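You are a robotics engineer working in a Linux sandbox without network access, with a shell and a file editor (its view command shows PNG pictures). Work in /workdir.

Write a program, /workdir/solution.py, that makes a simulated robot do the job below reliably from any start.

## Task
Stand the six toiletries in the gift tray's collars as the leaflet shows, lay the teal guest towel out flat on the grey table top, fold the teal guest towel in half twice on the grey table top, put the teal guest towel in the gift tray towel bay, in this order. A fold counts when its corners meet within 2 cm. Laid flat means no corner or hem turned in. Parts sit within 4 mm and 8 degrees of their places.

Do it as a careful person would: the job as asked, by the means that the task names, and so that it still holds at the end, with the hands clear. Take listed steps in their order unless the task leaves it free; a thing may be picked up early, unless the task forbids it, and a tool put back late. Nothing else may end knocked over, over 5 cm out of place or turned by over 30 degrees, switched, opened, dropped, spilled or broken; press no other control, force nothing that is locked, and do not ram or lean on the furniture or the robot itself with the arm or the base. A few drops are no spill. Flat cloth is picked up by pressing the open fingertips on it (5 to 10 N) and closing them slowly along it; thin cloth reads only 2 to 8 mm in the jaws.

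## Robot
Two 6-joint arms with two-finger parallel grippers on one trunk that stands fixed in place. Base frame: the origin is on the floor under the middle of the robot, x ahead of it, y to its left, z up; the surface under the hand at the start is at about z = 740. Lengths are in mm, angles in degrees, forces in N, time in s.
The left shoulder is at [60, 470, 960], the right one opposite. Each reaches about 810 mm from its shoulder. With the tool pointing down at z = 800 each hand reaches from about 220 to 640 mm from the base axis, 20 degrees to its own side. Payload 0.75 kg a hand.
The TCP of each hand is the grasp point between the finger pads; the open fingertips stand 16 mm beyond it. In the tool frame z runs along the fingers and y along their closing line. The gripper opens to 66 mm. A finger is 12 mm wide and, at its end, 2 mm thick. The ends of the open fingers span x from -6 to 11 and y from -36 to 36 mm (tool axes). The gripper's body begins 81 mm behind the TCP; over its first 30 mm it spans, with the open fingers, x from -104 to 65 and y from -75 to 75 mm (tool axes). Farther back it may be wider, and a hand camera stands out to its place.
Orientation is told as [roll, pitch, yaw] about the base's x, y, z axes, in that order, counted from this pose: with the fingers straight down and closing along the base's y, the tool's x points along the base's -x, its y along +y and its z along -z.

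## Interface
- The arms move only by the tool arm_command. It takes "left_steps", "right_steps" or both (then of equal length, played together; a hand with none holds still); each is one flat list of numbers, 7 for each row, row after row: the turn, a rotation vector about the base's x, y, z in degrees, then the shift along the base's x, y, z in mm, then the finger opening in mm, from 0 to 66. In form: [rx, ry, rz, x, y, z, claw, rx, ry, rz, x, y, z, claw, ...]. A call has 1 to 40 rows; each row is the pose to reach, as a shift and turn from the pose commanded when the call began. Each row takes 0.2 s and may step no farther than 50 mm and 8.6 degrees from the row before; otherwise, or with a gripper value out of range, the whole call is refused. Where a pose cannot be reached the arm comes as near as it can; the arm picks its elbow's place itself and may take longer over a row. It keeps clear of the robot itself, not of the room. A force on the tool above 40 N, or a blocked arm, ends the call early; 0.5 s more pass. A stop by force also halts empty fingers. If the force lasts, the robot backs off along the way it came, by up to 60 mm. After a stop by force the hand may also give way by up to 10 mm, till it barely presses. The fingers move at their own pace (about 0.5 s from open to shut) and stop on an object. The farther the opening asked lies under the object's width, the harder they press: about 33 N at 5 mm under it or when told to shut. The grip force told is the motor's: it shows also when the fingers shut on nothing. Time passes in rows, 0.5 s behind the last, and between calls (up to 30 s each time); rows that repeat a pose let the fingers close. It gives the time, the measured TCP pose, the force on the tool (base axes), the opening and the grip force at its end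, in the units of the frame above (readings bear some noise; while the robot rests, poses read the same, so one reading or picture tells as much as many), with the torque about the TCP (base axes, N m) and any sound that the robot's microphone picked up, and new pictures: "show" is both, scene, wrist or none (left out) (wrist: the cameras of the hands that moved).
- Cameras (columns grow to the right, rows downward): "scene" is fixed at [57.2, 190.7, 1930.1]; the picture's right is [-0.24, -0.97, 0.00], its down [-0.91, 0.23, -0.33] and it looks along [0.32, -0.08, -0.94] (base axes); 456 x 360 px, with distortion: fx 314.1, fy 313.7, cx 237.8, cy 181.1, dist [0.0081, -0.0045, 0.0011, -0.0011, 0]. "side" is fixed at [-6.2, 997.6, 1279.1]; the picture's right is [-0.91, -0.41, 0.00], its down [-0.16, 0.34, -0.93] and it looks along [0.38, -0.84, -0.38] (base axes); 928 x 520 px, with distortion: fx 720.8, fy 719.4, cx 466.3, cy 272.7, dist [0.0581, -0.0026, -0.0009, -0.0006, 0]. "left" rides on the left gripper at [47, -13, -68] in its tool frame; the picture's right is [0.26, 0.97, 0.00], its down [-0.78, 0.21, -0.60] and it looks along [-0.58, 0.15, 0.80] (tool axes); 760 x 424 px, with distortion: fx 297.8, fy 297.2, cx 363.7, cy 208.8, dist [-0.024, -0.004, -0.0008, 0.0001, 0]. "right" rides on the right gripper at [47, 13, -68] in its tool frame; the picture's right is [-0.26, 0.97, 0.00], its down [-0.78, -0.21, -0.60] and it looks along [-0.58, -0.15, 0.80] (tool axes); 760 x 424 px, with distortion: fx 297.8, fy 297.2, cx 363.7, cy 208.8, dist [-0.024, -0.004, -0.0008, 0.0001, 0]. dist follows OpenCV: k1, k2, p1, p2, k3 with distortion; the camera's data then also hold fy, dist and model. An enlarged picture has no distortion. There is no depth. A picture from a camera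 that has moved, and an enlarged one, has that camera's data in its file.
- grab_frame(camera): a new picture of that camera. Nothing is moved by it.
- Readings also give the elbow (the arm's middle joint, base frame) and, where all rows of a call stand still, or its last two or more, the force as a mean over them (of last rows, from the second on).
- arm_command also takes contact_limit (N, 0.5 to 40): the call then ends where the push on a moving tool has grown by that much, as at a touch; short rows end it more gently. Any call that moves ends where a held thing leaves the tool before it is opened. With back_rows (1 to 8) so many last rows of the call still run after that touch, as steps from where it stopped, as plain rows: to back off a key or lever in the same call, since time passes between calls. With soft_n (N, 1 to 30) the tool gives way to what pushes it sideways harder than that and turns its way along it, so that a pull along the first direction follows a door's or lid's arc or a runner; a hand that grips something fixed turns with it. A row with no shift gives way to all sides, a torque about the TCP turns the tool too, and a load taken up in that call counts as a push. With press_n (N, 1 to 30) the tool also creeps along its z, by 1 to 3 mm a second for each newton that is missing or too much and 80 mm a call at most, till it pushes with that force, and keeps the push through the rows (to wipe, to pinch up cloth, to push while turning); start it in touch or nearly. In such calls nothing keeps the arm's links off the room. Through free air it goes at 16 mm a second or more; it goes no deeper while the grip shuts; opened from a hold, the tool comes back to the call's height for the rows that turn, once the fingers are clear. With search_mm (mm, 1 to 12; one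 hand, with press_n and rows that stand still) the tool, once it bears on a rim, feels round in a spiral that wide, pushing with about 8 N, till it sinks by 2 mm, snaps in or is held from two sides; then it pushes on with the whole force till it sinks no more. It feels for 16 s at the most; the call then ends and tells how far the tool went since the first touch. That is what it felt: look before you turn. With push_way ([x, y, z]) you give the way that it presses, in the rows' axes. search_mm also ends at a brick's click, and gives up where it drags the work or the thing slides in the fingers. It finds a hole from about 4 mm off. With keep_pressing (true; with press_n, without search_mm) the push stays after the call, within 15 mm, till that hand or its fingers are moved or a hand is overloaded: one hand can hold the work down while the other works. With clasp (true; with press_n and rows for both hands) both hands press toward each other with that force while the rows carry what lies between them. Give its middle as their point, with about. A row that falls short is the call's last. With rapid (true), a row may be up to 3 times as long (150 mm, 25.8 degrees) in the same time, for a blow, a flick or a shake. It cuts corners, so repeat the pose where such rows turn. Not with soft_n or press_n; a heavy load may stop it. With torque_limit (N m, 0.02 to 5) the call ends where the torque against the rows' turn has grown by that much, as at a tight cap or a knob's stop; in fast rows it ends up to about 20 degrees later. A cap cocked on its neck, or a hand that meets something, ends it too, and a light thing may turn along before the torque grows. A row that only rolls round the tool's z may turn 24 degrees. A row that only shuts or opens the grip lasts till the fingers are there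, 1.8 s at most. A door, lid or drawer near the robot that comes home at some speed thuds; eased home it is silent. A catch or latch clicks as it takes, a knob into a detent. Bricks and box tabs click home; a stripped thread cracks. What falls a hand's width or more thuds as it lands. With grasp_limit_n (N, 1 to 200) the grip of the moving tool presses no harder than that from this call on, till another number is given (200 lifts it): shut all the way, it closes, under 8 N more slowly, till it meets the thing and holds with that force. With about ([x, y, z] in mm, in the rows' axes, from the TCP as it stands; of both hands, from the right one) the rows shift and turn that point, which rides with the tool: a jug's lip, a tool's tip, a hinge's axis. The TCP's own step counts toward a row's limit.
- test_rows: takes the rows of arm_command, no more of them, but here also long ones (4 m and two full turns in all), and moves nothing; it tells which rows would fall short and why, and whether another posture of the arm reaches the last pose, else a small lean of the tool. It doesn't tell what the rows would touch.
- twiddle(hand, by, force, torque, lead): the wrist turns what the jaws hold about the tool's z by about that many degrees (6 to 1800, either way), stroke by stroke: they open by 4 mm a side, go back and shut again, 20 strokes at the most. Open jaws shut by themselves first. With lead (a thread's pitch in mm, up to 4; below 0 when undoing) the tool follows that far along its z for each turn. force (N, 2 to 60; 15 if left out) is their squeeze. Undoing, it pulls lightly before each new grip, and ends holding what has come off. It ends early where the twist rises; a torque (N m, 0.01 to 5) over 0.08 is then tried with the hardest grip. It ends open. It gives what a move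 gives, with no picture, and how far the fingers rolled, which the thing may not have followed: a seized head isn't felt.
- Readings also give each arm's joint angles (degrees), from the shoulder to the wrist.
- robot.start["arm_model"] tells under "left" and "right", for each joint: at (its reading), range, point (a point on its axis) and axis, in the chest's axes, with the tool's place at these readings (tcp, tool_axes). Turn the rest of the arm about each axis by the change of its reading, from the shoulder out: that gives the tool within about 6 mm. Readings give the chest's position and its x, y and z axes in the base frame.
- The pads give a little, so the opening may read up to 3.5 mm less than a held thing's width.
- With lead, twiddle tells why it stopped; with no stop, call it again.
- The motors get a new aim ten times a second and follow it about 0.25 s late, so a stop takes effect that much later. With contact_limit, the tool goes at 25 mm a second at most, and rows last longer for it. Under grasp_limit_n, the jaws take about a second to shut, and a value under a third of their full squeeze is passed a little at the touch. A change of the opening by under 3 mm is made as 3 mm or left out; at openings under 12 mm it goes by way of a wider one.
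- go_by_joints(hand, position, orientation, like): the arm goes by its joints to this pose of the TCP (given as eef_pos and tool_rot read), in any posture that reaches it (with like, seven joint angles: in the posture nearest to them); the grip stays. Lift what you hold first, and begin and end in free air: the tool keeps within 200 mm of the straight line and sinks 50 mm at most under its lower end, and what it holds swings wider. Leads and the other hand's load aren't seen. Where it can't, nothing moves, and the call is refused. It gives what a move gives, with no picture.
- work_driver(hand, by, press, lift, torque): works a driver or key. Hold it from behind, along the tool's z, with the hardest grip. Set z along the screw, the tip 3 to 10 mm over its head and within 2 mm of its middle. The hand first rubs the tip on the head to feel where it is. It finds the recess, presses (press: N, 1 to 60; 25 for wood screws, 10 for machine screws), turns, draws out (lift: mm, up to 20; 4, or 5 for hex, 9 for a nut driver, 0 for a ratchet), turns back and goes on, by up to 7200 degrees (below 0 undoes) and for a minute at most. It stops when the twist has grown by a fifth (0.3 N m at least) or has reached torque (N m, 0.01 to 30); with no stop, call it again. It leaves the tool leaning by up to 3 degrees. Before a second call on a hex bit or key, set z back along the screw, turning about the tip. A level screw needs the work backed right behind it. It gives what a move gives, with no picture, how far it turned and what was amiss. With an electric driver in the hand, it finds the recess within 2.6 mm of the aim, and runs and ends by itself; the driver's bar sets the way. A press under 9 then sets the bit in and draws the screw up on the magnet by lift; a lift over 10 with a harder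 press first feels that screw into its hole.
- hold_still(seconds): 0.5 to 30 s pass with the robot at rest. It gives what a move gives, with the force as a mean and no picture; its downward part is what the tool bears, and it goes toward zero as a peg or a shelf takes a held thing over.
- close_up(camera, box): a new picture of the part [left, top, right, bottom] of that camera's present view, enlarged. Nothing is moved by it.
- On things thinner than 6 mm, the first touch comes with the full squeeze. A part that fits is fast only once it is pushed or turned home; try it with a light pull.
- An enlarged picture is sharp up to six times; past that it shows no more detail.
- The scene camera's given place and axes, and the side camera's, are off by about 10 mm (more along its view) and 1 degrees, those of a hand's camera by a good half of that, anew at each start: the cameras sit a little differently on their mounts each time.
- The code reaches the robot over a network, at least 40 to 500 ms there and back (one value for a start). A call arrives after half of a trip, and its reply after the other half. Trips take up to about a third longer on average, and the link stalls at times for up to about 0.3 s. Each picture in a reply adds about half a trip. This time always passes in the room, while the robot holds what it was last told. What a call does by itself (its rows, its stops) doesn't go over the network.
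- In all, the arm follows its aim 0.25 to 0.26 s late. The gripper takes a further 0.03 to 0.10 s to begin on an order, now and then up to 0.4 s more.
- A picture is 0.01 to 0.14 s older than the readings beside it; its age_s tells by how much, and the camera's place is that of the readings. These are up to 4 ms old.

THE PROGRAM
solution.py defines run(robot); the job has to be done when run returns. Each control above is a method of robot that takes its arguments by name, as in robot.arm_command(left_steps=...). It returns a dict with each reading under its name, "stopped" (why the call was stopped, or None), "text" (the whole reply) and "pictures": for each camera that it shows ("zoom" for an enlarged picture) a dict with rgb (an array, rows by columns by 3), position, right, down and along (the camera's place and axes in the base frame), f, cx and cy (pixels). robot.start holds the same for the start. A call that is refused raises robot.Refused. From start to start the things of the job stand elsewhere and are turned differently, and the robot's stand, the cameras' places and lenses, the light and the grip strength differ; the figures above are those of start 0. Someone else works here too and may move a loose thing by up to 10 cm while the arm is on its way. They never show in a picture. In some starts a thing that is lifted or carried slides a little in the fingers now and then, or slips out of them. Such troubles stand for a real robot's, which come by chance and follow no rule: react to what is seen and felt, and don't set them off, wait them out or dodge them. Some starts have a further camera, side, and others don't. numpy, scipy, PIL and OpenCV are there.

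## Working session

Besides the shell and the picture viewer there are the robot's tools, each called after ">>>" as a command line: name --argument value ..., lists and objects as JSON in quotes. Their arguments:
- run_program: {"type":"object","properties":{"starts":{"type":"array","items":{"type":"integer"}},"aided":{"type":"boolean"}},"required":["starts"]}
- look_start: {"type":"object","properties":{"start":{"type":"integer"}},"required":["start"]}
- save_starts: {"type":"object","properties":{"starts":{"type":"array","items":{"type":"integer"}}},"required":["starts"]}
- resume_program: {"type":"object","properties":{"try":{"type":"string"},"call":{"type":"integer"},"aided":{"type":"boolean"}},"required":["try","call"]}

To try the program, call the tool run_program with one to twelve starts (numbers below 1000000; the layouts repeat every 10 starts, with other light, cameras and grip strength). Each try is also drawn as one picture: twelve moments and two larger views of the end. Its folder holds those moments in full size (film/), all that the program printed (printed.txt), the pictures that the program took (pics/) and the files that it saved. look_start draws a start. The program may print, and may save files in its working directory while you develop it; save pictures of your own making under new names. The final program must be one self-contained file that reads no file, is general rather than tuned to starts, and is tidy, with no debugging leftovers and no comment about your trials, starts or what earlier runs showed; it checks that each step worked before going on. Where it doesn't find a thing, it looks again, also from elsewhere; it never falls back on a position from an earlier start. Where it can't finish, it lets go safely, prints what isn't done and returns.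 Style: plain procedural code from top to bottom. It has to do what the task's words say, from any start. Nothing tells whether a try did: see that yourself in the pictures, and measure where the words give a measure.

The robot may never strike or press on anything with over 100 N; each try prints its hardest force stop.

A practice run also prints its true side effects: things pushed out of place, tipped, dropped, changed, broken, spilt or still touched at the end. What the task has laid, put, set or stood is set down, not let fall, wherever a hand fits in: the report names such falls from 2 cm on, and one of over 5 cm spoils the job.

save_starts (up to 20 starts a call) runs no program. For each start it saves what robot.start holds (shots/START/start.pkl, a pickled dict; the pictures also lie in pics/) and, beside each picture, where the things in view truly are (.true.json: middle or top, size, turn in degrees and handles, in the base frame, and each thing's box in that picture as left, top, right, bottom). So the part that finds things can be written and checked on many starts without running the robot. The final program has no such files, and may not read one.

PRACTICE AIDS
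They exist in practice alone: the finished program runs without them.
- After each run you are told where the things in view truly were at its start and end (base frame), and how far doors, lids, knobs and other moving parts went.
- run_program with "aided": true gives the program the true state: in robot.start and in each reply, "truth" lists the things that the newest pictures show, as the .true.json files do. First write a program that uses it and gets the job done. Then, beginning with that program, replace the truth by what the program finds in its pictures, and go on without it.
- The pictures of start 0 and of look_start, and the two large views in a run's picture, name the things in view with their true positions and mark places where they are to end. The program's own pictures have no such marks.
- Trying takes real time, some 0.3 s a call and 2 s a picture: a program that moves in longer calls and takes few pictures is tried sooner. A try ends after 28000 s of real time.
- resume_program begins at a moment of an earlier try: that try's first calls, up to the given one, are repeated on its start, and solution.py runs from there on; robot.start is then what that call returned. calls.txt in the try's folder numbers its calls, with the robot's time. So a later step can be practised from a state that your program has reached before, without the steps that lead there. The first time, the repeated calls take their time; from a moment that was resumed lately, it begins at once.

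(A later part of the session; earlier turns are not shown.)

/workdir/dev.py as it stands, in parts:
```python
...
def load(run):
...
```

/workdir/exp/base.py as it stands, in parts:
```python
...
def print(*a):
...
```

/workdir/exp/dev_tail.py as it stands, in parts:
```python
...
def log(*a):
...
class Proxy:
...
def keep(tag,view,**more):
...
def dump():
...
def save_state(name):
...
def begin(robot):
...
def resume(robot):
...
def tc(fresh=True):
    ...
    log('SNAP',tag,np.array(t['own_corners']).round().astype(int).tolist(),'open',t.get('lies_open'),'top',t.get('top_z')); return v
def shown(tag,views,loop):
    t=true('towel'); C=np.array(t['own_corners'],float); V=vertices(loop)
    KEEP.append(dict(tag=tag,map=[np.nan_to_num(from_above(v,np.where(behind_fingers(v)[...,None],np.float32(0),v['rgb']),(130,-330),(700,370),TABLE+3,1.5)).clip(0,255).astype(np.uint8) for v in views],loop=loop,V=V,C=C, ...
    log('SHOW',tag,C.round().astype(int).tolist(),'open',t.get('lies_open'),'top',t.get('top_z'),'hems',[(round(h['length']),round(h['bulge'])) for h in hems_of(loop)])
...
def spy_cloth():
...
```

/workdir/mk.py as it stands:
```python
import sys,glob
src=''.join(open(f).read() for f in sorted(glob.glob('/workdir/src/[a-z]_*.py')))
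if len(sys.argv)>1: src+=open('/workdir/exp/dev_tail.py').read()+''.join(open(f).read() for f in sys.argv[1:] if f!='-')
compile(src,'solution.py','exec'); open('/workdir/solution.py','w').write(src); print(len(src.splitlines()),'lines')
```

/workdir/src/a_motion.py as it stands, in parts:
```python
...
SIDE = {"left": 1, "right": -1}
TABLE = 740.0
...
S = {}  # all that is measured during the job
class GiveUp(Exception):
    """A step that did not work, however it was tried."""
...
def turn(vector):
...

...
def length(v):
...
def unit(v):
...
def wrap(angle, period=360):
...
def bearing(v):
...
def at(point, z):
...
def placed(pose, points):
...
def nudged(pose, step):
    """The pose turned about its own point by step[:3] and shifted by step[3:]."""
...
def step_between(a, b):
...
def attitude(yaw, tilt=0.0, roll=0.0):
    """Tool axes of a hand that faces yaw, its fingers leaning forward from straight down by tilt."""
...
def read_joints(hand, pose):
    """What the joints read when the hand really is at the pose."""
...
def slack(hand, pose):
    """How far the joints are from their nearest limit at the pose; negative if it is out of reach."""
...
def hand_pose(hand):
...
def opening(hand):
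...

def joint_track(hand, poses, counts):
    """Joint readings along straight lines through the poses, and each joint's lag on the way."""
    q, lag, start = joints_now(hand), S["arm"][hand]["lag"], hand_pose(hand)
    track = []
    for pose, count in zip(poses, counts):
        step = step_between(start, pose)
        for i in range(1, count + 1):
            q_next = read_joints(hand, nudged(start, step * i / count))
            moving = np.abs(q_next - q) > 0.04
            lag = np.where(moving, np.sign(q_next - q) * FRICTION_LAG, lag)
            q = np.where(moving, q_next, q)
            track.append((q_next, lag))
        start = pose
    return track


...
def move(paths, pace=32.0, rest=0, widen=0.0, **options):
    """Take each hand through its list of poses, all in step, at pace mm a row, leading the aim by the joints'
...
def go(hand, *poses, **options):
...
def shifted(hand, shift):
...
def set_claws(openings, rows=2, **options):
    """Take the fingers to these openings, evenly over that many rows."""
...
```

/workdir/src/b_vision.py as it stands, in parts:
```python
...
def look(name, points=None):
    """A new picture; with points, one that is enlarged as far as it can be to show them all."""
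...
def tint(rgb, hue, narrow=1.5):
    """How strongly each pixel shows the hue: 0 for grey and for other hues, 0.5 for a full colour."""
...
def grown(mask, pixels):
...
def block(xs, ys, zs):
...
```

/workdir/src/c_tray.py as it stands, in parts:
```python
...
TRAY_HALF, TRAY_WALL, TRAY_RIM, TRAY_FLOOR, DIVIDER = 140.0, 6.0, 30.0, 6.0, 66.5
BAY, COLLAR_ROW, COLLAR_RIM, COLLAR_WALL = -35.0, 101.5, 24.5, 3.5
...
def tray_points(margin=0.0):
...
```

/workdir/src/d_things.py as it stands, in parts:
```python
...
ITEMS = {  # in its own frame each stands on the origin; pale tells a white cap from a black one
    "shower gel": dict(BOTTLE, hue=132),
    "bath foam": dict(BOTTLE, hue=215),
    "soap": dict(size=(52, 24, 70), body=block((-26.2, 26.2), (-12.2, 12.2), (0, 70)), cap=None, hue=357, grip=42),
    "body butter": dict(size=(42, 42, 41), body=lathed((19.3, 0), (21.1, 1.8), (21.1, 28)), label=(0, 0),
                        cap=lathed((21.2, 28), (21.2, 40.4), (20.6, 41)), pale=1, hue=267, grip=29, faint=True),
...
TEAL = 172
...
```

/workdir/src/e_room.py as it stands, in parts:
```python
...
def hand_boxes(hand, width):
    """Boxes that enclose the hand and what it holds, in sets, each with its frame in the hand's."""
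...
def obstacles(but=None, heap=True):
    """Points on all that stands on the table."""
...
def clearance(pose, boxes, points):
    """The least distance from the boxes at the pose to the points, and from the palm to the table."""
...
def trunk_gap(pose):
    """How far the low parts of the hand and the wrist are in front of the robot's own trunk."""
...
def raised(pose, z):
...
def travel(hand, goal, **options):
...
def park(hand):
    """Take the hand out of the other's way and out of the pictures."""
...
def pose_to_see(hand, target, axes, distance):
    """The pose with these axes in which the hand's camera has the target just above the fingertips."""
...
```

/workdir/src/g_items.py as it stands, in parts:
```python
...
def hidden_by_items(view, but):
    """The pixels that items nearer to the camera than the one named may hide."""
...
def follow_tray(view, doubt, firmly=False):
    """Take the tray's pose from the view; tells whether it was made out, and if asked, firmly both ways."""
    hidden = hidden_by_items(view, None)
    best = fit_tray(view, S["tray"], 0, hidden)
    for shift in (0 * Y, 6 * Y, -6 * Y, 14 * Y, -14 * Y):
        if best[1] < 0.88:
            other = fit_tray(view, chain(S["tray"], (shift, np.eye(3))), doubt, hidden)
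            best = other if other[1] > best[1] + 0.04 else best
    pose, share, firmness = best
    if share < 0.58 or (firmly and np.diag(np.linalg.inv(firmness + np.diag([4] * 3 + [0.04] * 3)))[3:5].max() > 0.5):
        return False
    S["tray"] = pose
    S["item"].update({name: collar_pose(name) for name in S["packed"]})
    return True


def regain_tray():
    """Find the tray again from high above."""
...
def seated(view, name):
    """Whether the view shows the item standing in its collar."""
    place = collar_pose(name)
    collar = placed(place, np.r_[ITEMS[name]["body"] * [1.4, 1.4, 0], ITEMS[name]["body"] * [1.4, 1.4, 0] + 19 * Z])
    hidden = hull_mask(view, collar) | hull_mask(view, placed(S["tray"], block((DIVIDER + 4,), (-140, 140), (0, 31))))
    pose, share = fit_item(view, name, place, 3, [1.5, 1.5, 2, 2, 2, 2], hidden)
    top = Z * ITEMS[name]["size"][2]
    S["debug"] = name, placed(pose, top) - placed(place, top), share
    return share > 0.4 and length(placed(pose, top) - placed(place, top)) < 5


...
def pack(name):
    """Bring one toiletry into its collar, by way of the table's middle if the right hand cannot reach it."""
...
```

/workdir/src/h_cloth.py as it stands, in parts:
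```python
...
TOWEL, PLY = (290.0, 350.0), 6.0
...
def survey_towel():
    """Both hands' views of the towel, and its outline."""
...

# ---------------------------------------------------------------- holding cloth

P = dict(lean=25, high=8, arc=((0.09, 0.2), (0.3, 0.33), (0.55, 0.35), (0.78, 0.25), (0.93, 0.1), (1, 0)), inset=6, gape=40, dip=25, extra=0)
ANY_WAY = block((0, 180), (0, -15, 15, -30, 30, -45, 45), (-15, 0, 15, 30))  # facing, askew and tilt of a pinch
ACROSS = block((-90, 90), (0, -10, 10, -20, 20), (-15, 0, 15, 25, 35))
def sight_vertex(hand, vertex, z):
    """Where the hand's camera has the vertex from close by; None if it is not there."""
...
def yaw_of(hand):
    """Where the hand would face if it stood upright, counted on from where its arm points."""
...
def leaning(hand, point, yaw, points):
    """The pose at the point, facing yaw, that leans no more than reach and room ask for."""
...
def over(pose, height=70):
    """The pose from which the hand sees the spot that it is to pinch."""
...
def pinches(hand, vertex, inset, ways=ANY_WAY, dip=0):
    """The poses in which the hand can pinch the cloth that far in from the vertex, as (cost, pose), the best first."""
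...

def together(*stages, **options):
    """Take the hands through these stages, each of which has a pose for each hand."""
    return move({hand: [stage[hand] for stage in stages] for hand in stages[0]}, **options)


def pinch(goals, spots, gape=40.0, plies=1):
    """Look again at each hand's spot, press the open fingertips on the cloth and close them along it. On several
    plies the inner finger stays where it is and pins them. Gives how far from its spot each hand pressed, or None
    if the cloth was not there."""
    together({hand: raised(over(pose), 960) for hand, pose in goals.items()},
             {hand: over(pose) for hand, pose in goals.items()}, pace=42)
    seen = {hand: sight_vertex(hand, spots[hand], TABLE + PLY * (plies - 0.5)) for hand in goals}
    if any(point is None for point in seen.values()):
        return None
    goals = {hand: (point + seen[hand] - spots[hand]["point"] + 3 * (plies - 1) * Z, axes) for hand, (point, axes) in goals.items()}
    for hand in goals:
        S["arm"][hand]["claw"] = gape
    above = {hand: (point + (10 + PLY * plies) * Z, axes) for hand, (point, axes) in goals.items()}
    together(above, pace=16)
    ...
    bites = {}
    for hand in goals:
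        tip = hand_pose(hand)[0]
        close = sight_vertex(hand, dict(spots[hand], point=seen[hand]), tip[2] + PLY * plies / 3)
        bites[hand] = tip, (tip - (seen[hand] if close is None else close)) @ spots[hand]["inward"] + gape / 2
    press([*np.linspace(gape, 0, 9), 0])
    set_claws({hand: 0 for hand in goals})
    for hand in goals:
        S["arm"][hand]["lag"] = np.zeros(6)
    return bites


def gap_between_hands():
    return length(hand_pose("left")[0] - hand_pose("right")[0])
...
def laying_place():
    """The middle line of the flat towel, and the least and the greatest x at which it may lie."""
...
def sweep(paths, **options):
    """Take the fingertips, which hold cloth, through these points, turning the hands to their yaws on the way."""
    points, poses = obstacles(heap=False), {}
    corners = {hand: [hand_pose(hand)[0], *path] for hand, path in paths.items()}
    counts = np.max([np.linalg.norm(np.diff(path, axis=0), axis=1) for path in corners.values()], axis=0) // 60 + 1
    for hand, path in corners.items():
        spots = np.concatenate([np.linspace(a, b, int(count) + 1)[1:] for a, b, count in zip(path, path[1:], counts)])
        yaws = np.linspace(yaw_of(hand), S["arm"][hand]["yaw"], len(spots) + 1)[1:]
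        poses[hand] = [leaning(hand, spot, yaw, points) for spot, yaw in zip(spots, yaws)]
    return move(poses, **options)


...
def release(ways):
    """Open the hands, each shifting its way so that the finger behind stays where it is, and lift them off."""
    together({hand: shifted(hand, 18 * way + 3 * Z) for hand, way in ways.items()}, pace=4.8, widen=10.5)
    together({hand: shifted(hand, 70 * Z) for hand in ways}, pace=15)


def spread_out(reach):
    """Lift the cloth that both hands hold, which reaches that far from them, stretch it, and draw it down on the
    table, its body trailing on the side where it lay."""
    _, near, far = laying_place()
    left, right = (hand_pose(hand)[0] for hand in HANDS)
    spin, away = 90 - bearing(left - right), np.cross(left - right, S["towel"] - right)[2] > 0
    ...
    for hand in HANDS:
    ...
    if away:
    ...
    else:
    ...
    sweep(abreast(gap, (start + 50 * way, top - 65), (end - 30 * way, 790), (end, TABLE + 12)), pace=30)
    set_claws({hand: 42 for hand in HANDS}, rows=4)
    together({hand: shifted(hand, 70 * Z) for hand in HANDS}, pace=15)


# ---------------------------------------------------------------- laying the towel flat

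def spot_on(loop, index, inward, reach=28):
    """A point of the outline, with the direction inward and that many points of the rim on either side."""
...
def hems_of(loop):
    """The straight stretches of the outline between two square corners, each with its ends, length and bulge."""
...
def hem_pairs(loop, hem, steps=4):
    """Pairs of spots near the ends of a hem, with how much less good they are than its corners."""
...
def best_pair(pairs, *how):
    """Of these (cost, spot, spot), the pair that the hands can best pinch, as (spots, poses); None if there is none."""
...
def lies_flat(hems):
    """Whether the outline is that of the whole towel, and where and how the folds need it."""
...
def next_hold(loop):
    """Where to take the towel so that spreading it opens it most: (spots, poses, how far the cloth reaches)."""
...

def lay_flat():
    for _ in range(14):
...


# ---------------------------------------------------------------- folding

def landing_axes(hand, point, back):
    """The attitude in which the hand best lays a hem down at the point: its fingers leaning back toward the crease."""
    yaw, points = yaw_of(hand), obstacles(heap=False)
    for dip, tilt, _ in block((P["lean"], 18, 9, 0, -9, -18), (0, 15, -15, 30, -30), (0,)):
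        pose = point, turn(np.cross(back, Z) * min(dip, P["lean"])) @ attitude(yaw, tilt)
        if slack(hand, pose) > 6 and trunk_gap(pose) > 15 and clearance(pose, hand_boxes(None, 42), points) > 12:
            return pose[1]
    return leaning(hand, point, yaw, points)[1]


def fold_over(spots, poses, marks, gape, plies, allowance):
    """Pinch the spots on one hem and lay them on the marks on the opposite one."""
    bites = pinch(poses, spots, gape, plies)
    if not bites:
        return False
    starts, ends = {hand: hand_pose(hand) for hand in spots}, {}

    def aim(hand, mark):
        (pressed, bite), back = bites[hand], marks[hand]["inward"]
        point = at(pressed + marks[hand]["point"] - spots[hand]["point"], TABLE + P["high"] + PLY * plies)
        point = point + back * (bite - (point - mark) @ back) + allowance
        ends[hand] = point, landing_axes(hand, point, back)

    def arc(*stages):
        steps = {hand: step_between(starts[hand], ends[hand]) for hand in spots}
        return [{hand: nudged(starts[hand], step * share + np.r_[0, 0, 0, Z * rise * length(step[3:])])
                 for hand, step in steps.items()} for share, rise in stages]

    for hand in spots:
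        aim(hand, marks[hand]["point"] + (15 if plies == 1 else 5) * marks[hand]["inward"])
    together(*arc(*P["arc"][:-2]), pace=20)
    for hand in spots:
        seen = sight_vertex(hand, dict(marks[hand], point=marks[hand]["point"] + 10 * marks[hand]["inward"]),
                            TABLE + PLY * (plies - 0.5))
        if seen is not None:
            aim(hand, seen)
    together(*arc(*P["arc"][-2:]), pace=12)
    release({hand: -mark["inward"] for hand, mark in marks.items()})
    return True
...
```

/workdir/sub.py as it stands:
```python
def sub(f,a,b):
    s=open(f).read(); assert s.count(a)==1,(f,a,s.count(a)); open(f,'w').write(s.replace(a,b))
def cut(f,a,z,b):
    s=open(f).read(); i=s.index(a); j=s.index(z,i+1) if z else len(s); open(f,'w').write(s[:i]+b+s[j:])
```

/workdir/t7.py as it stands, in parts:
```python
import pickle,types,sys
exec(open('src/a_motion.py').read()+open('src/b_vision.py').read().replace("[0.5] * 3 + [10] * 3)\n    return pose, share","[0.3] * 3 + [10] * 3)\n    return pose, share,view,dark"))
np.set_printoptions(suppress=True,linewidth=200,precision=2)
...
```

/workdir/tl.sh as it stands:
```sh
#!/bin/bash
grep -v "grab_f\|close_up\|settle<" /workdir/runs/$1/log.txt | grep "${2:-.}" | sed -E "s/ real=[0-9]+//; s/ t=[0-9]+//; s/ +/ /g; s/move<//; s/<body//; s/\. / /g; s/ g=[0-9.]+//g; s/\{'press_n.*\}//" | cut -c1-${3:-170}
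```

View /workdir/v/a.png

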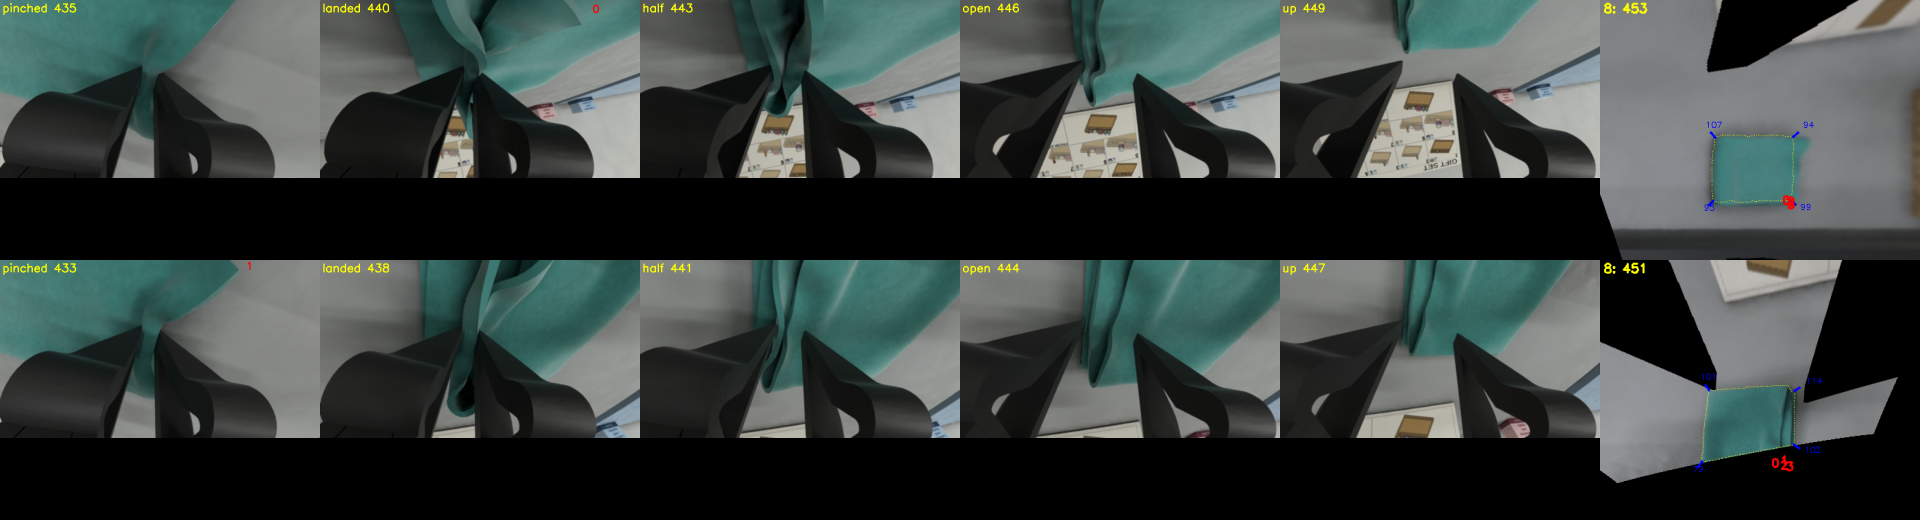

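```bash
cd /workdir; grep "stand_off" runs/035_start8/log.txt | cut -c1-600; grep -ho "stopped[^;]*\|ended[^;]*" runs/*/log.txt | sed -E 's/[0-9.]+/N/g' | cut -c1-150 | sort | uniq -c | sort -rn | head -20; grep -h "left the" runs/0[123]*/log.txt | cut -c1-420 | tail -4
```

```text
#421 t=644 real=1 move<stand_off<survey_towel<survey_ l n=2 [ 289.5  414.4 1152.8] F=[5.3 0.3 4.9] o=66.0 g=0.0 r n=2 [ 291.1 -164.6 1150.7] F=[5.8 6.6 5.8] o=66.0 g=0.0    
#449 t=675 real=69 move<stand_off<survey_towel<survey_ l n=18 [325.8 -20.4 899.1] F=[-1.1  2.4 -0.3] o=66.0 g=0.0 r n=18 [ 289.9 -493.2 1039.4] F=[-1.2 -0.1  0.4] o=66.0 g=0.0   ['left hand out of reach, approached as far as the arm can: row 3 (row 3: the arm is stretched; short by 13.0 mm and 0.0 degrees)'] 
     12 stopped in row N (right hand): the held thing left the tool
      4 stopped in row N (left hand): the held thing left the tool
      3 stopped in row N (left hand): the force on the tool passed its limit at N N (the readings are from after the stop)
      2 stopped = command(**rows, **options)
      1 stopped in row N (right hand): the force on the tool passed its limit at N N (the readings are from after the stop)
#471 t=577 real=792 move<travel<travel_ l n=9 [388.7 166.3 800. ] F=[ 1.4 -1.5  0.9] o=0.0 g=23.8  stopped in row 6 (left hand): the held thing left the tool; the commanded pose is now the measured one  
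#197 t=352 real=438 move<travel<travel_ r n=24 [323.1 -49.4 892. ] F=[-1.7 -3.7 -0.4] o=0.0 g=25.4  stopped in row 5 (right hand): the held thing left the tool; the commanded pose is now the measured one  
#355 t=517 real=33 pinch<body l n=10 [447.1 203.  744.6] F=[-1.8  1.4  0.9] o=5.5 g=3.7 r n=10 [501.3 -44.  747.2] F=[1.5 2.3 1.4] o=5.9 g=3.0 {'press_n': 7, 'push_way': [0, 0, -1]} stopped in row 8 (right hand): the held thing left the tool; the commanded pose is now the measured one  
#409 t=628 real=47 pinch<fold_over<fold_once<body l n=10 [529.8 272.2 745.4] F=[-0.2 -0.1  2.9] o=4.4 g=16.1 r n=10 [537.8 -17.1 749.9] F=[-1.1 -0.5  1.6] o=5.4 g=0.7 {'press_n': 7, 'push_way': [0, 0, -1]} stopped in row 8 (right hand): the held thing left the tool; the commanded pose is now the measured one  
```

```bash
cd /workdir; python3 - <<'E'
from sub import *
f='src/a_motion.py'
sub(f,'''def joint_track(hand, poses, counts):''','''def within_reach(hand, pose):
    """The pose, drawn toward the shoulder if the arm is too short for it."""
    upper, fore, tool = S["arm"][hand]["links"]
    wrist = pose[0] - tool * pose[1][:, 2] - S["arm"][hand]["shoulder"]
    return pose[0] - unit(wrist) * max(0, length(wrist) - 0.989 * (upper + fore)), pose[1]


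def joint_track(hand, poses, counts):''')
sub(f,"q_next = read_joints(hand, nudged(start, step * i / count))","q_next = read_joints(hand, within_reach(hand, nudged(start, step * i / count)))")
f='src/g_items.py'
sub(f,'''    S["debug"] = name, placed(pose, top) - placed(place, top), share\n''','')
sub(f,"    hidden = hidden_by_items(view, None)\n","    hidden = hidden_by_items(view, None) | grown(tint(view[\"rgb\"], TEAL, 2.0) > 0.06, 3)\n")
f='src/h_cloth.py'
s=open(f).read()
i=s.index("# ---------------------------------------------------------------- laying the towel flat")
j=s.index("# ---------------------------------------------------------------- holding cloth")
open('src/h_cloth.py','w').write(s[:j].rstrip('\n')+'\n')
open('src/i_hold.py','w').write('\n\n'+s[j:i].rstrip('\n')+'\n')
k=s.index("# ---------------------------------------------------------------- folding")
open('src/j_flat.py','w').write('\n\n'+s[i:k].rstrip('\n')+'\n')
f='src/i_hold.py'
cut(f,"P = dict(","ANY_WAY","")
cut(f,"def together(","def pinch(goals",'''def together(*stages, **options):
    """Take the hands through these stages, each of which has a pose for each hand; go on if cloth slips from one."""
    for _ in range(3):
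        stopped = move({hand: [stage[hand] for stage in stages] for hand in stages[0]}, **options)
        if "held thing" not in (stopped or ""):
            break
        gaps = [sum(length(pose[0] - hand_pose(hand)[0]) for hand, pose in stage.items()) for stage in stages]
        stages = stages[int(np.argmin(gaps)):]


def has_cloth(hand):
    return opening(hand) > 1.0


''')
sub(f,"    return move(poses, **options)\n","    together(*(dict(zip(poses, stage)) for stage in zip(*poses.values())), **options)\n")
sub(f,'''Gives how far from its spot each hand pressed, or None
    if the cloth was not there."""''','''Gives for each hand where it pressed and how much
    cloth it has beyond the fingertips, or None if the cloth was not there or not caught."""''')
sub(f,'''    together({hand: raised(over(pose), 960) for hand, pose in goals.items()},
''','''    for hand in set(HANDS) - set(goals):
        park(hand)
    together({hand: raised(over(pose), 960) for hand, pose in goals.items()},
''')
sub(f,'''        S["arm"][hand]["lag"] = np.zeros(6)
    return bites''','''        S["arm"][hand]["lag"] = np.zeros(6)
    if all(has_cloth(hand) for hand in goals):
        return bites
    release({hand: np.zeros(3) for hand in goals})
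    return None''')
sub(f,'''    set_claws({hand: 42 for hand in HANDS}, rows=4)
    together({hand: shifted(hand, 70 * Z) for hand in HANDS}, pace=15)''','''    release({hand: np.zeros(3) for hand in HANDS})''')
sub(f,'''    together({hand: shifted(hand, 18 * way + 3 * Z) for hand, way in ways.items()}, pace=4.8, widen=10.5)
''','''    together(*({hand: shifted(hand, (4.5 * way + 0.7 * Z) * row) for hand, way in ways.items()} for row in range(1, 5)),
             widen=10.5)
''')
open(f,'a').write('''

def draw_out(hand):
    """Lift the towel by the one spot that the hand holds, so that it falls open, and draw it down along its lane."""
    y, near, far = laying_place()
    here, x = hand_pose(hand)[0], min(near + 150, far - 150)
    start, end = (y - 150, y + 230) if hand == "left" else (y + 20, y - 160)
    sweep({hand: [here + 120 * Z, at((here + S["towel"]) / 2, TABLE + 440)]}, pace=25)
    S["arm"][hand]["yaw"] = np.clip(yaw_of(hand), -80 - 30 * SIDE[hand], 80 - 30 * SIDE[hand])
    sweep({hand: [np.array([x, start, TABLE + 440]), np.array([x, start, TABLE + 400])]}, pace=30, rest=4)
    sweep({hand: [np.array([x, end - 30 * SIDE[hand], 800]), np.array([x, end, TABLE + 14])]}, pace=30)
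    release({hand: np.zeros(3)})
    S["towel"] = np.array([x, y, TABLE])
''')
sub(f,'''    here, x = hand_pose(hand)[0], min(near + 150, far - 150)
''','''    here, x = hand_pose(hand)[0], min(near + 150, far - 150)
    S["arm"][hand]["yaw"] = yaw_of(hand)
''')
sub(f,'''    release({hand: np.zeros(3) for hand in HANDS})
''','''    release({hand: np.zeros(3) for hand in HANDS})
    S["towel"] = np.array([(start + end) / 2, laying_place()[0], TABLE])
''')
f='src/j_flat.py'
cut(f,"def lay_flat():",None,'''def single_hold(loop):
    """The sharpest vertex that one hand can pinch, as (spots, poses); None if there is none."""
    options = [(cost + vertex["angle"] / 15 + 3 * (hand == "right") + S["dice"].uniform(0, 3), hand, vertex, pose)
               for vertex in vertices(loop) for hand in HANDS for cost, pose in pinches(hand, vertex, 24)[:1]]
    if not options:
        return None
    _, hand, vertex, pose = min(options, key=lambda option: option[0])
    return {hand: vertex}, {hand: pose}


def lay_flat():
    """Spread the towel again and again until it lies flat; gives its outline."""
    for attempt in range(24):
        loop = survey_towel()[1]
        if lies_flat(hems_of(loop)):
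            return loop
        hold = next_hold(loop) if attempt % 7 != 6 else None
        if hold:
            if pinch(hold[1], hold[0]):
                spread_out(hold[2])
            continue
        hold = single_hold(loop)
        if hold and pinch(hold[1], hold[0]):
            draw_out(*hold[0])
    raise GiveUp("the towel does not come to lie flat")
''')
open('src/k_fold.py','w').write('''

# ---------------------------------------------------------------- folding

ARC = ((0.09, 0.2), (0.3, 0.3), (0.55, 0.3), (0.78, 0.19), (0.92, 0.07), (1, 0))  # shares of the way: along and up


def landing_axes(hand, point, back):
    """The attitude in which the hand best lays a hem down at the point: its fingers leaning back toward the crease."""
    yaw, points = yaw_of(hand), obstacles(heap=False)
    for dip, tilt, _ in block((12, 6, 0, -9, -18), (0, 15, -15, 30, -30), (0,)):
        pose = point, turn(np.cross(back, Z) * dip) @ attitude(yaw, tilt)
        if slack(hand, pose) > 6 and trunk_gap(pose) > 25 and clearance(pose, hand_boxes(None, 42), points) > 12:
            return pose[1]
    return leaning(hand, point, yaw, points)[1]


def fold_over(spots, poses, marks, gape, plies, allowance):
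    """Pinch the spots on one hem and lay them on the marks on the opposite one; tells whether the cloth was caught."""
    bites = pinch(poses, spots, gape, plies)
    if not bites:
        return False
    starts, ends = {hand: hand_pose(hand) for hand in spots}, {}

    def aim(hand, mark):
        (pressed, bite), back = bites[hand], marks[hand]["inward"]
        point = at(pressed + marks[hand]["point"] - spots[hand]["point"], TABLE + 12 + 2 * PLY * plies)
        point = point + back * (bite - (point - mark) @ back) + allowance
        ends[hand] = point, landing_axes(hand, point, back)

    def arc(stages):
        steps = {hand: step_between(starts[hand], ends[hand]) for hand in spots}
        return [{hand: nudged(starts[hand], step * share + np.r_[0, 0, 0, Z * rise * length(step[3:])])
                 for hand, step in steps.items()} for share, rise in stages]

    marks = {hand: dict(mark, point=mark["point"] + (15 if plies == 1 else 5) * mark["inward"]) for hand, mark in marks.items()}
    for hand in spots:
        aim(hand, marks[hand]["point"])
    together(*arc(ARC[:-2]), pace=20)
    for hand in spots:
        seen = sight_vertex(hand, marks[hand], TABLE + PLY * (plies - 0.5))
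        if seen is not None:
            aim(hand, seen)
    together(*arc(ARC[-2:]), pace=12)
    release({hand: -mark["inward"] for hand, mark in marks.items()})
    return True


def fold_once(loop):
    """Fold the far hem onto the near one. The upper ply goes a little to the right, since the second fold
    takes more from the ply that is then outermost."""
    hems = sorted(hems_of(loop), key=lambda hem: hem["ends"][:, 0].mean())
    hold = best_pair(hem_pairs(loop, hems[-1], 1), 8, ACROSS)
    _, left, right = hem_pairs(loop, hems[0], 1)[0]
    return hold and fold_over(*hold, dict(left=left, right=right), 40, 1, -3 * X - 5 * Y)


def middle_spot(loop, hem):
    return spot_on(loop, (hem["first"] + hem["last"]) // 2, np.cross(Z, hem["along"]), 50)


def fold_again(loop):
    """Fold the left end onto the right one."""
    hems = sorted(hems_of(loop), key=lambda hem: hem["ends"][:, 1].mean())
    spot, mark = middle_spot(loop, hems[-1]), middle_spot(loop, hems[0])
    options = pinches("left", spot, 12, ACROSS, 8)
    return options and fold_over(dict(left=spot), dict(left=options[0][1]), dict(left=mark), 46, 2, -7 * Y)


def put_in_bay(loop):
    """Take the folded towel by its four corners and draw it down into the bay."""
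    hems = hems_of(loop)
    end, middle = min(hems, key=lambda hem: hem["ends"][:, 1].mean()), np.mean([hem["ends"][0] for hem in hems], axis=0)
    spot = spot_on(loop, end["first"] + 10, turn(Z * -20) @ np.cross(Z, end["along"]))
    options = pinches("right", spot, 12, ACROSS, 25) or pinches("right", spot, 12, ACROSS, 18)
    if not options or not pinch(dict(right=options[0][1]), dict(right=spot), 44, 4):
        return False
    here, spin = hand_pose("right")[0], wrap(bearing(S["tray"][1][:, 0]) - bearing(end["along"]))
    trail = turn(Z * spin) @ (middle - at(here, TABLE))

    def over_bay(*stages):
        goal = placed(S["tray"], (BAY - 6) * X + 6 * -Y + TRAY_FLOOR * Z) - trail
        return dict(right=[goal + share * trail + height * Z for share, height in stages])

    S["arm"]["right"]["yaw"] = yaw_of("right") + spin
    sweep(dict(right=[here + trail + 130 * Z, here + trail + 250 * Z]), pace=18)
    sweep(over_bay((0.5, 260)), pace=25)
    if not follow_tray(look("right"), 8):
        regain_tray()
    sweep(over_bay((1.9, 250), (1.9, 200)), pace=25, rest=4)
    sweep(over_bay((1.1, 135), (0.3, 50), (0, 18)), pace=18)
    release(dict(right=-unit(trail)))
    S["towel"] = placed(S["tray"], BAY * X)
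    return True
''')
E
cat > exp/e7.py <<'E'
def corner_shots(tag,loop,hands):
    hems=sorted(hems_of(loop),key=lambda h:h['ends'][:,0].mean())
    if len(hems)!=4: return
    for hand in hands:
        c=hems[0]['ends'][0 if hand=='left' else 1]+10*Z; s=SIDE[hand]
        for name,ax in (('top',attitude(-20*s,-26)),('end',attitude(-90*s,15)),('near',attitude(0,0))):
            p=pose_to_see(hand,c+np.array([10,-10*s,0]),ax,160)
            if slack(hand,p)<2 or trunk_gap(p)<0: log('skip',name); continue
            travel(hand,p,pace=40); keep(tag+name,look(hand,c+block((-30,55),(-55*s,30*s),(0,))),corner=c,shot=True,hems=hems)
        go(hand,raised(hand_pose(hand),900),pace=40)
        if hand=='left': park(hand)
def spy_folds():
    G=globals(); pn,rl=pinch,release
    def pinch_(*a):
        r=pn(*a); log('   bites',r and [round(b[1]) for b in r.values()],[opening(h) for h in a[0]]); return r
    def release_(w):
        if any(length(v)>0 for v in w.values()): log('   landed',[(hand_pose(h)[0].round().tolist(),opening(h)) for h in w],tc().round().astype(int).tolist())
        rl(w)
    G['pinch'],G['release']=pinch_,release_
def towel_trial(cycles):
    for cycle in range(cycles):
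        log('===== flatten'); loop=lay_flat()
        log('===== fold 1')
        if not fold_once(loop): continue
        loop=survey_towel()[1]; corner_shots('f1',loop,HANDS)
        if len(hems_of(loop))!=4: continue
        log('===== fold 2')
        if not fold_again(loop): continue
        loop=survey_towel()[1]; corner_shots('f2',loop,['right'])
        if len(hems_of(loop))==4 and cycle>=cycles-2:
            log('===== bay'); r=put_in_bay(loop); log('BAY',r,tc().round().astype(int).tolist()); park('right'); keep('bay',look('scene',tray_points()))
            if r: return
def run(robot):
    robot=Proxy(robot)
    try:
        begin(robot); S['towel']=at(S['heap'].mean(0),TABLE); S['dice']=np.random.default_rng(0)
        for n in ITEMS:
            log('=====',n); pack(n)
        S['heap']=np.empty((0,3)); spy_cloth(); spy_folds()
        towel_trial(2)
    except Exception: log(traceback.format_exc()); print('failed')
    log('END',robot.n); dump(); save_state('state.pkl')
E
cat > exp/w9.py <<'E'
def run(robot):
    robot=Proxy(robot)
    try:
        resume(robot); S.setdefault('dice',np.random.default_rng(0))
        if 'towel' not in S: S['towel']=at(S['heap'].mean(0),TABLE)
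        S['heap']=np.empty((0,3)); spy_cloth(); spy_folds(); body(robot)
    except Exception: log(traceback.format_exc()); print('failed')
    log('END',robot.n); dump()
def body(robot): towel_trial(2)
E
sed -i 's/^def shown(tag,views,loop):/def shown(tag,views,loop):\n    if not views: log("SHOW none"); return/' exp/dev_tail.py
python3 mk.py exp/e7.py exp/w9.py
```

```text
2173 lines
```

>>> resume_program --try "022_start8" --call 399 --aided true

```text
start 8: the program ran to its end; ended at 923 s after 170 calls; force stops 0; side effects: none; picture: runs/036_start8/film.png
truly, at the start (base frame, mm): small shower gel bottle middle [365.0, 186.0, 783.0], turned 171.0 degrees; small bath foam bottle middle [486.0, 189.0, 783.0], turned 138.0 degrees; rose soap carton middle [456.0, 260.0, 775.0], turned -11.0 degrees; body butter jar middle [483.0, 16.0, 760.0], turned 115.0 degrees; lip balm stick middle [462.0, 317.0, 773.0], turned 52.0 degrees; bath oil vial middle [294.0, 125.0, 772.0], turned 94.0 degrees; teal guest towel middle [362.0, -147.0, 764.0], its own corners [[359.0, -67.0, 743.0], [306.0, -154.0, 743.0], [308.0, -286.0, 743.0], [415.0, -75.0, 753.0]], 23% lying open; grey table top top [528.0, -150.0, 740.0], turned 90.0 degrees; gift tray towel bay top [328.0, -460.0, 746.0], turned 90.0 degrees; gift tray middle [363.0, -460.0, 755.0], turned -90.0 degrees; gift set leaflet middle [708.0, -93.0, 873.0], turned -81.0 degrees
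truly, at the end (base frame, mm): small shower gel bottle middle [467.0, -349.0, 789.0], turned -171.0 degrees; small bath foam bottle middle [466.0, -388.0, 789.0], turned 167.0 degrees; rose soap carton middle [467.0, -441.0, 781.0], turned -90.0 degrees; body butter jar middle [467.0, -501.0, 766.0], turned 160.0 degrees; lip balm stick middle [466.0, -544.0, 779.0], turned 2.0 degrees; bath oil vial middle [467.0, -576.0, 778.0], turned 110.0 degrees; teal guest towel middle [349.0, -461.0, 764.0], its own corners [[283.0, -526.0, 771.0], [264.0, -538.0, 763.0], [263.0, -524.0, 754.0], [279.0, -526.0, 750.0]], 24% lying open; grey table top top [528.0, -150.0, 740.0], turned 90.0 degrees; gift tray towel bay top [329.0, -461.0, 746.0], turned 90.0 degrees; gift tray middle [364.0, -461.0, 755.0], turned -90.0 degrees
```

```bash
cd /workdir; ./tl.sh 036_start8 "SHOW\|=====\|^   [blh]\|BAY\|Err\|File\|skip\|stopped\|short" 200; python3 sv.py 4 420 036_start8
```

```text
===== flatten
SHOW [[238, 304, 747], [528, 298, 746], [528, -44, 743], [235, -53, 743]] open 0.98 top 750.0 hems [(284, 7), (338, 6), (282, 3), (354, 10)]
 hold [[(array([260., 278.]), 0, 0), (array([260., -32.]), 0, 0)], 290.0]
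 bites [40, 38] [4.0, 3.8]
SHOW [[210, 298, 744], [450, 312, 743], [438, -42, 743], [213, -47, 743]] open 0.88 top 756.0 hems [(248, 2), (349, 6), (258, 7), (345, 4)]
 hold [[(array([239., 274.]), 0, 0), (array([236., -29.]), 0, 0)], 290.0]
#430 together<pinch<pinch_ l n=3 [232.6 275.5 753.2] F=[ 1.6 -1.3 3.2] o=39.6 r n=3 [236.1 -30.3 746.6] F=[-4 -8.1 4.1] o=40.0 ["left hand out of reach, approached as far as the arm can: row 3 (row 3:
#434 press<pinch<pinch_<lay_flat l n=10 [233.5 272.6 743.8] F=[ 0 -2.4 1.8] o=5.2 r n=10 [239 -19.2 744.6] F=[1.2 1.4 1 ] o=8.9  stopped in row 8 (left hand): the held thing left the tool; the command
 bites [39, 39] [5.8, 4.2]
SHOW [[208, 300, 745], [449, 312, 743], [440, -42, 743], [213, -49, 743]] open 0.89 top 756.0 hems [(251, 5), (350, 7), (257, 6), (346, 3)]
 hold [[(array([236., 277.]), 0, 0), (array([236., -27.]), 0, 0)], 290.0]
#455 together<pinch<pinch_ l n=3 [230.3 278.9 754 ] F=[ 1.5 -1.5 2.8] o=40.0 r n=3 [237 -30 752.3] F=[-3.2 -5.4 2.7] o=40.0 ["left hand out of reach, approached as far as the arm can: row 2 (row 2: th
 bites [40, 41] [4.4, 3.8]
SHOW [[215, 315, 743], [509, 314, 743], [499, -44, 744], [203, -31, 746]] open 0.99 top 750.0 hems [(287, 5), (356, 7), (284, 4), (342, 4)]
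===== fold 1
#483 press<pinch<pinch_<fold_over l n=10 [510.7 286.5 745.1] F=[ 1.6 -0.3 2.3] o=10.0 r n=10 [502.8 -22.7 748.6] F=[1.7 1.6 0.7] o=10.2  stopped in row 7 (left hand): the held thing left the tool; the
 bites None [41.6, 41.9]
===== flatten
SHOW [[224, 318, 743], [516, 305, 750], [509, -40, 747], [221, -39, 746]] open 1.0 top 750.0 hems [(279, 5), (345, 3), (283, 7), (351, 8)]
===== fold 1
 bites [27, 24] [4.0, 2.8]
 landed [([262.0, 288.0, 767.0], 3.8), ([261.0, -19.0, 766.0], 2.5)] [[237, 320, 744], [261, 308, 771], [249, -33, 781], [232, -36, 746]]
SHOW [[237, 320, 743], [236, 319, 756], [231, -31, 749], [233, -36, 744]] open 0.51 top 766.0 hems [(135, 2), (349, 2), (130, 3), (353, 9)]
===== fold 2
 bites [35] [9.2]
 landed [([303.0, -5.0, 772.0], 9.4)] [[267, 24, 802], [235, 3, 789], [229, -25, 749], [230, -30, 744]]
SHOW [[253, -22, 769], [235, -33, 758], [229, -25, 749], [230, -30, 743]] open 0.26 top 791.0 hems [(137, 3), (169, 5), (138, 4), (164, 4)]
===== bay
 bites [33] [7.9]
 landed [([295.0, -522.0, 768.0], 6.1)] [[292, -520, 773], [276, -514, 785], [269, -518, 771], [280, -533, 751]]
BAY True [[283, -526, 771], [264, -538, 763], [263, -524, 754], [279, -526, 750]]
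```

View /workdir/v/a.png

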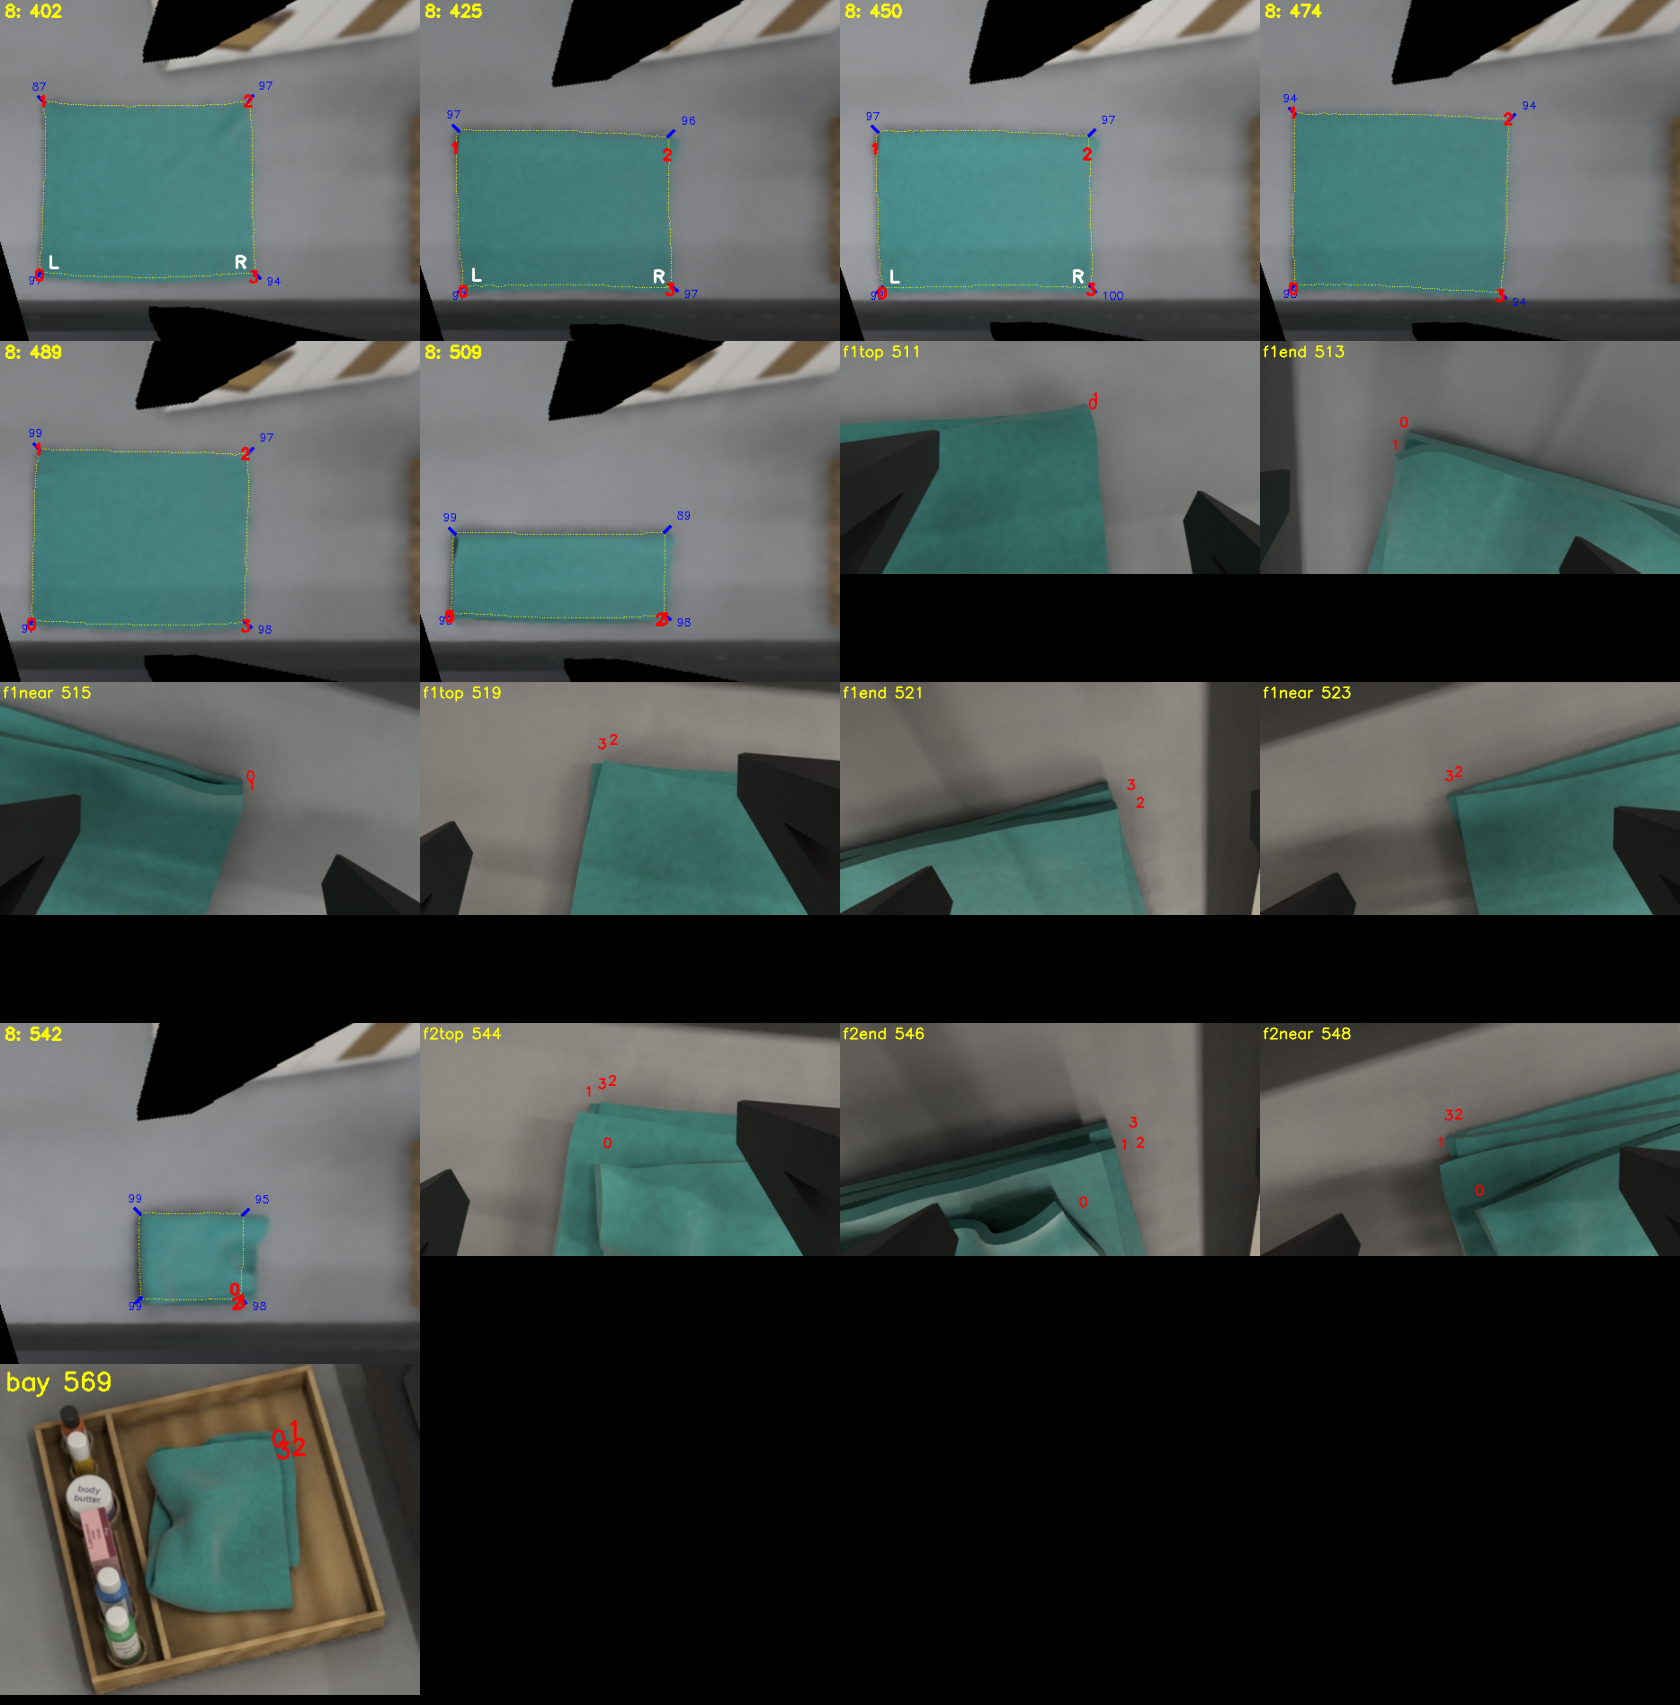

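```bash
cd /workdir; grep "^#430\|^#455" runs/036_start8/log.txt | cut -c180-420; ./tl.sh 036_start8 "put_in_bay\|follow" 200; grep "taut" runs/036_start8/log.txt; python3 - <<'E'
import pickle
m=pickle.load(open('/workdir/shots/8/start.pkl','rb'))['arm_model']['left']; print(m['range'],m['at'])
E
```

```text
t of reach, approached as far as the arm can: row 3 (row 3: the arm would meet the robot's body; short by 6.0 mm and 0.0 degrees)"] 
t of reach, approached as far as the arm can: row 2 (row 2: the arm would meet the robot's body; short by 3.0 mm and 0.0 degrees)"] 
#555 press<pinch<pinch_<put_in_bay r n=5 [261.2 -27.2 753.2] F=[-5.7 -9.5 10.7] o=44.3  
#557 press<pinch<pinch_<put_in_bay r n=10 [276.6 -3.2 751.1] F=[-4 -8.9 10.4] o=8.0  
#558 set_claws<pinch<pinch_<put_in_bay r n=2 [276.7 -3 751.2] F=[-2.8 -7.9 11.5] o=7.9 
#559 together<sweep<put_in_bay r n=21 [305.7 50.5 975.9] F=[ 5 9.8 -1.5] o=6.1 
#560 together<sweep<put_in_bay r n=30 [ 309.4 -496.2 1023.9] F=[-5.1 1.9 -3.8] o=6.1 
#562 together<sweep<put_in_bay r n=10 [ 353.2 -419.3 944.4] F=[ 0.9 -1.4 2.8] o=6.1 
#563 together<sweep<put_in_bay r n=15 [ 294.8 -521.9 768.1] F=[2.1 2.1 4.4] o=6.1 
   taut 299 [[327, 285, 1063], [374, 311, 812], [352, -42, 821], [322, -17, 1067]]
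   taut 299 [[324, 285, 1063], [361, 311, 818], [316, -39, 829], [318, -17, 1070]]
   taut 298 [[327, 283, 1066], [369, 309, 820], [377, -44, 834], [323, -22, 1066]]
[[-175.0, 175.0], [-104.0, 70.0], [0.0, 0.0], [2.0, 178.0], [-175.0, 175.0], [-105.0, 126.0], [-175.0, 175.0]] [60.86, 20.47, 0.0, 58.11, 0.07, 102.75, 60.6]
```

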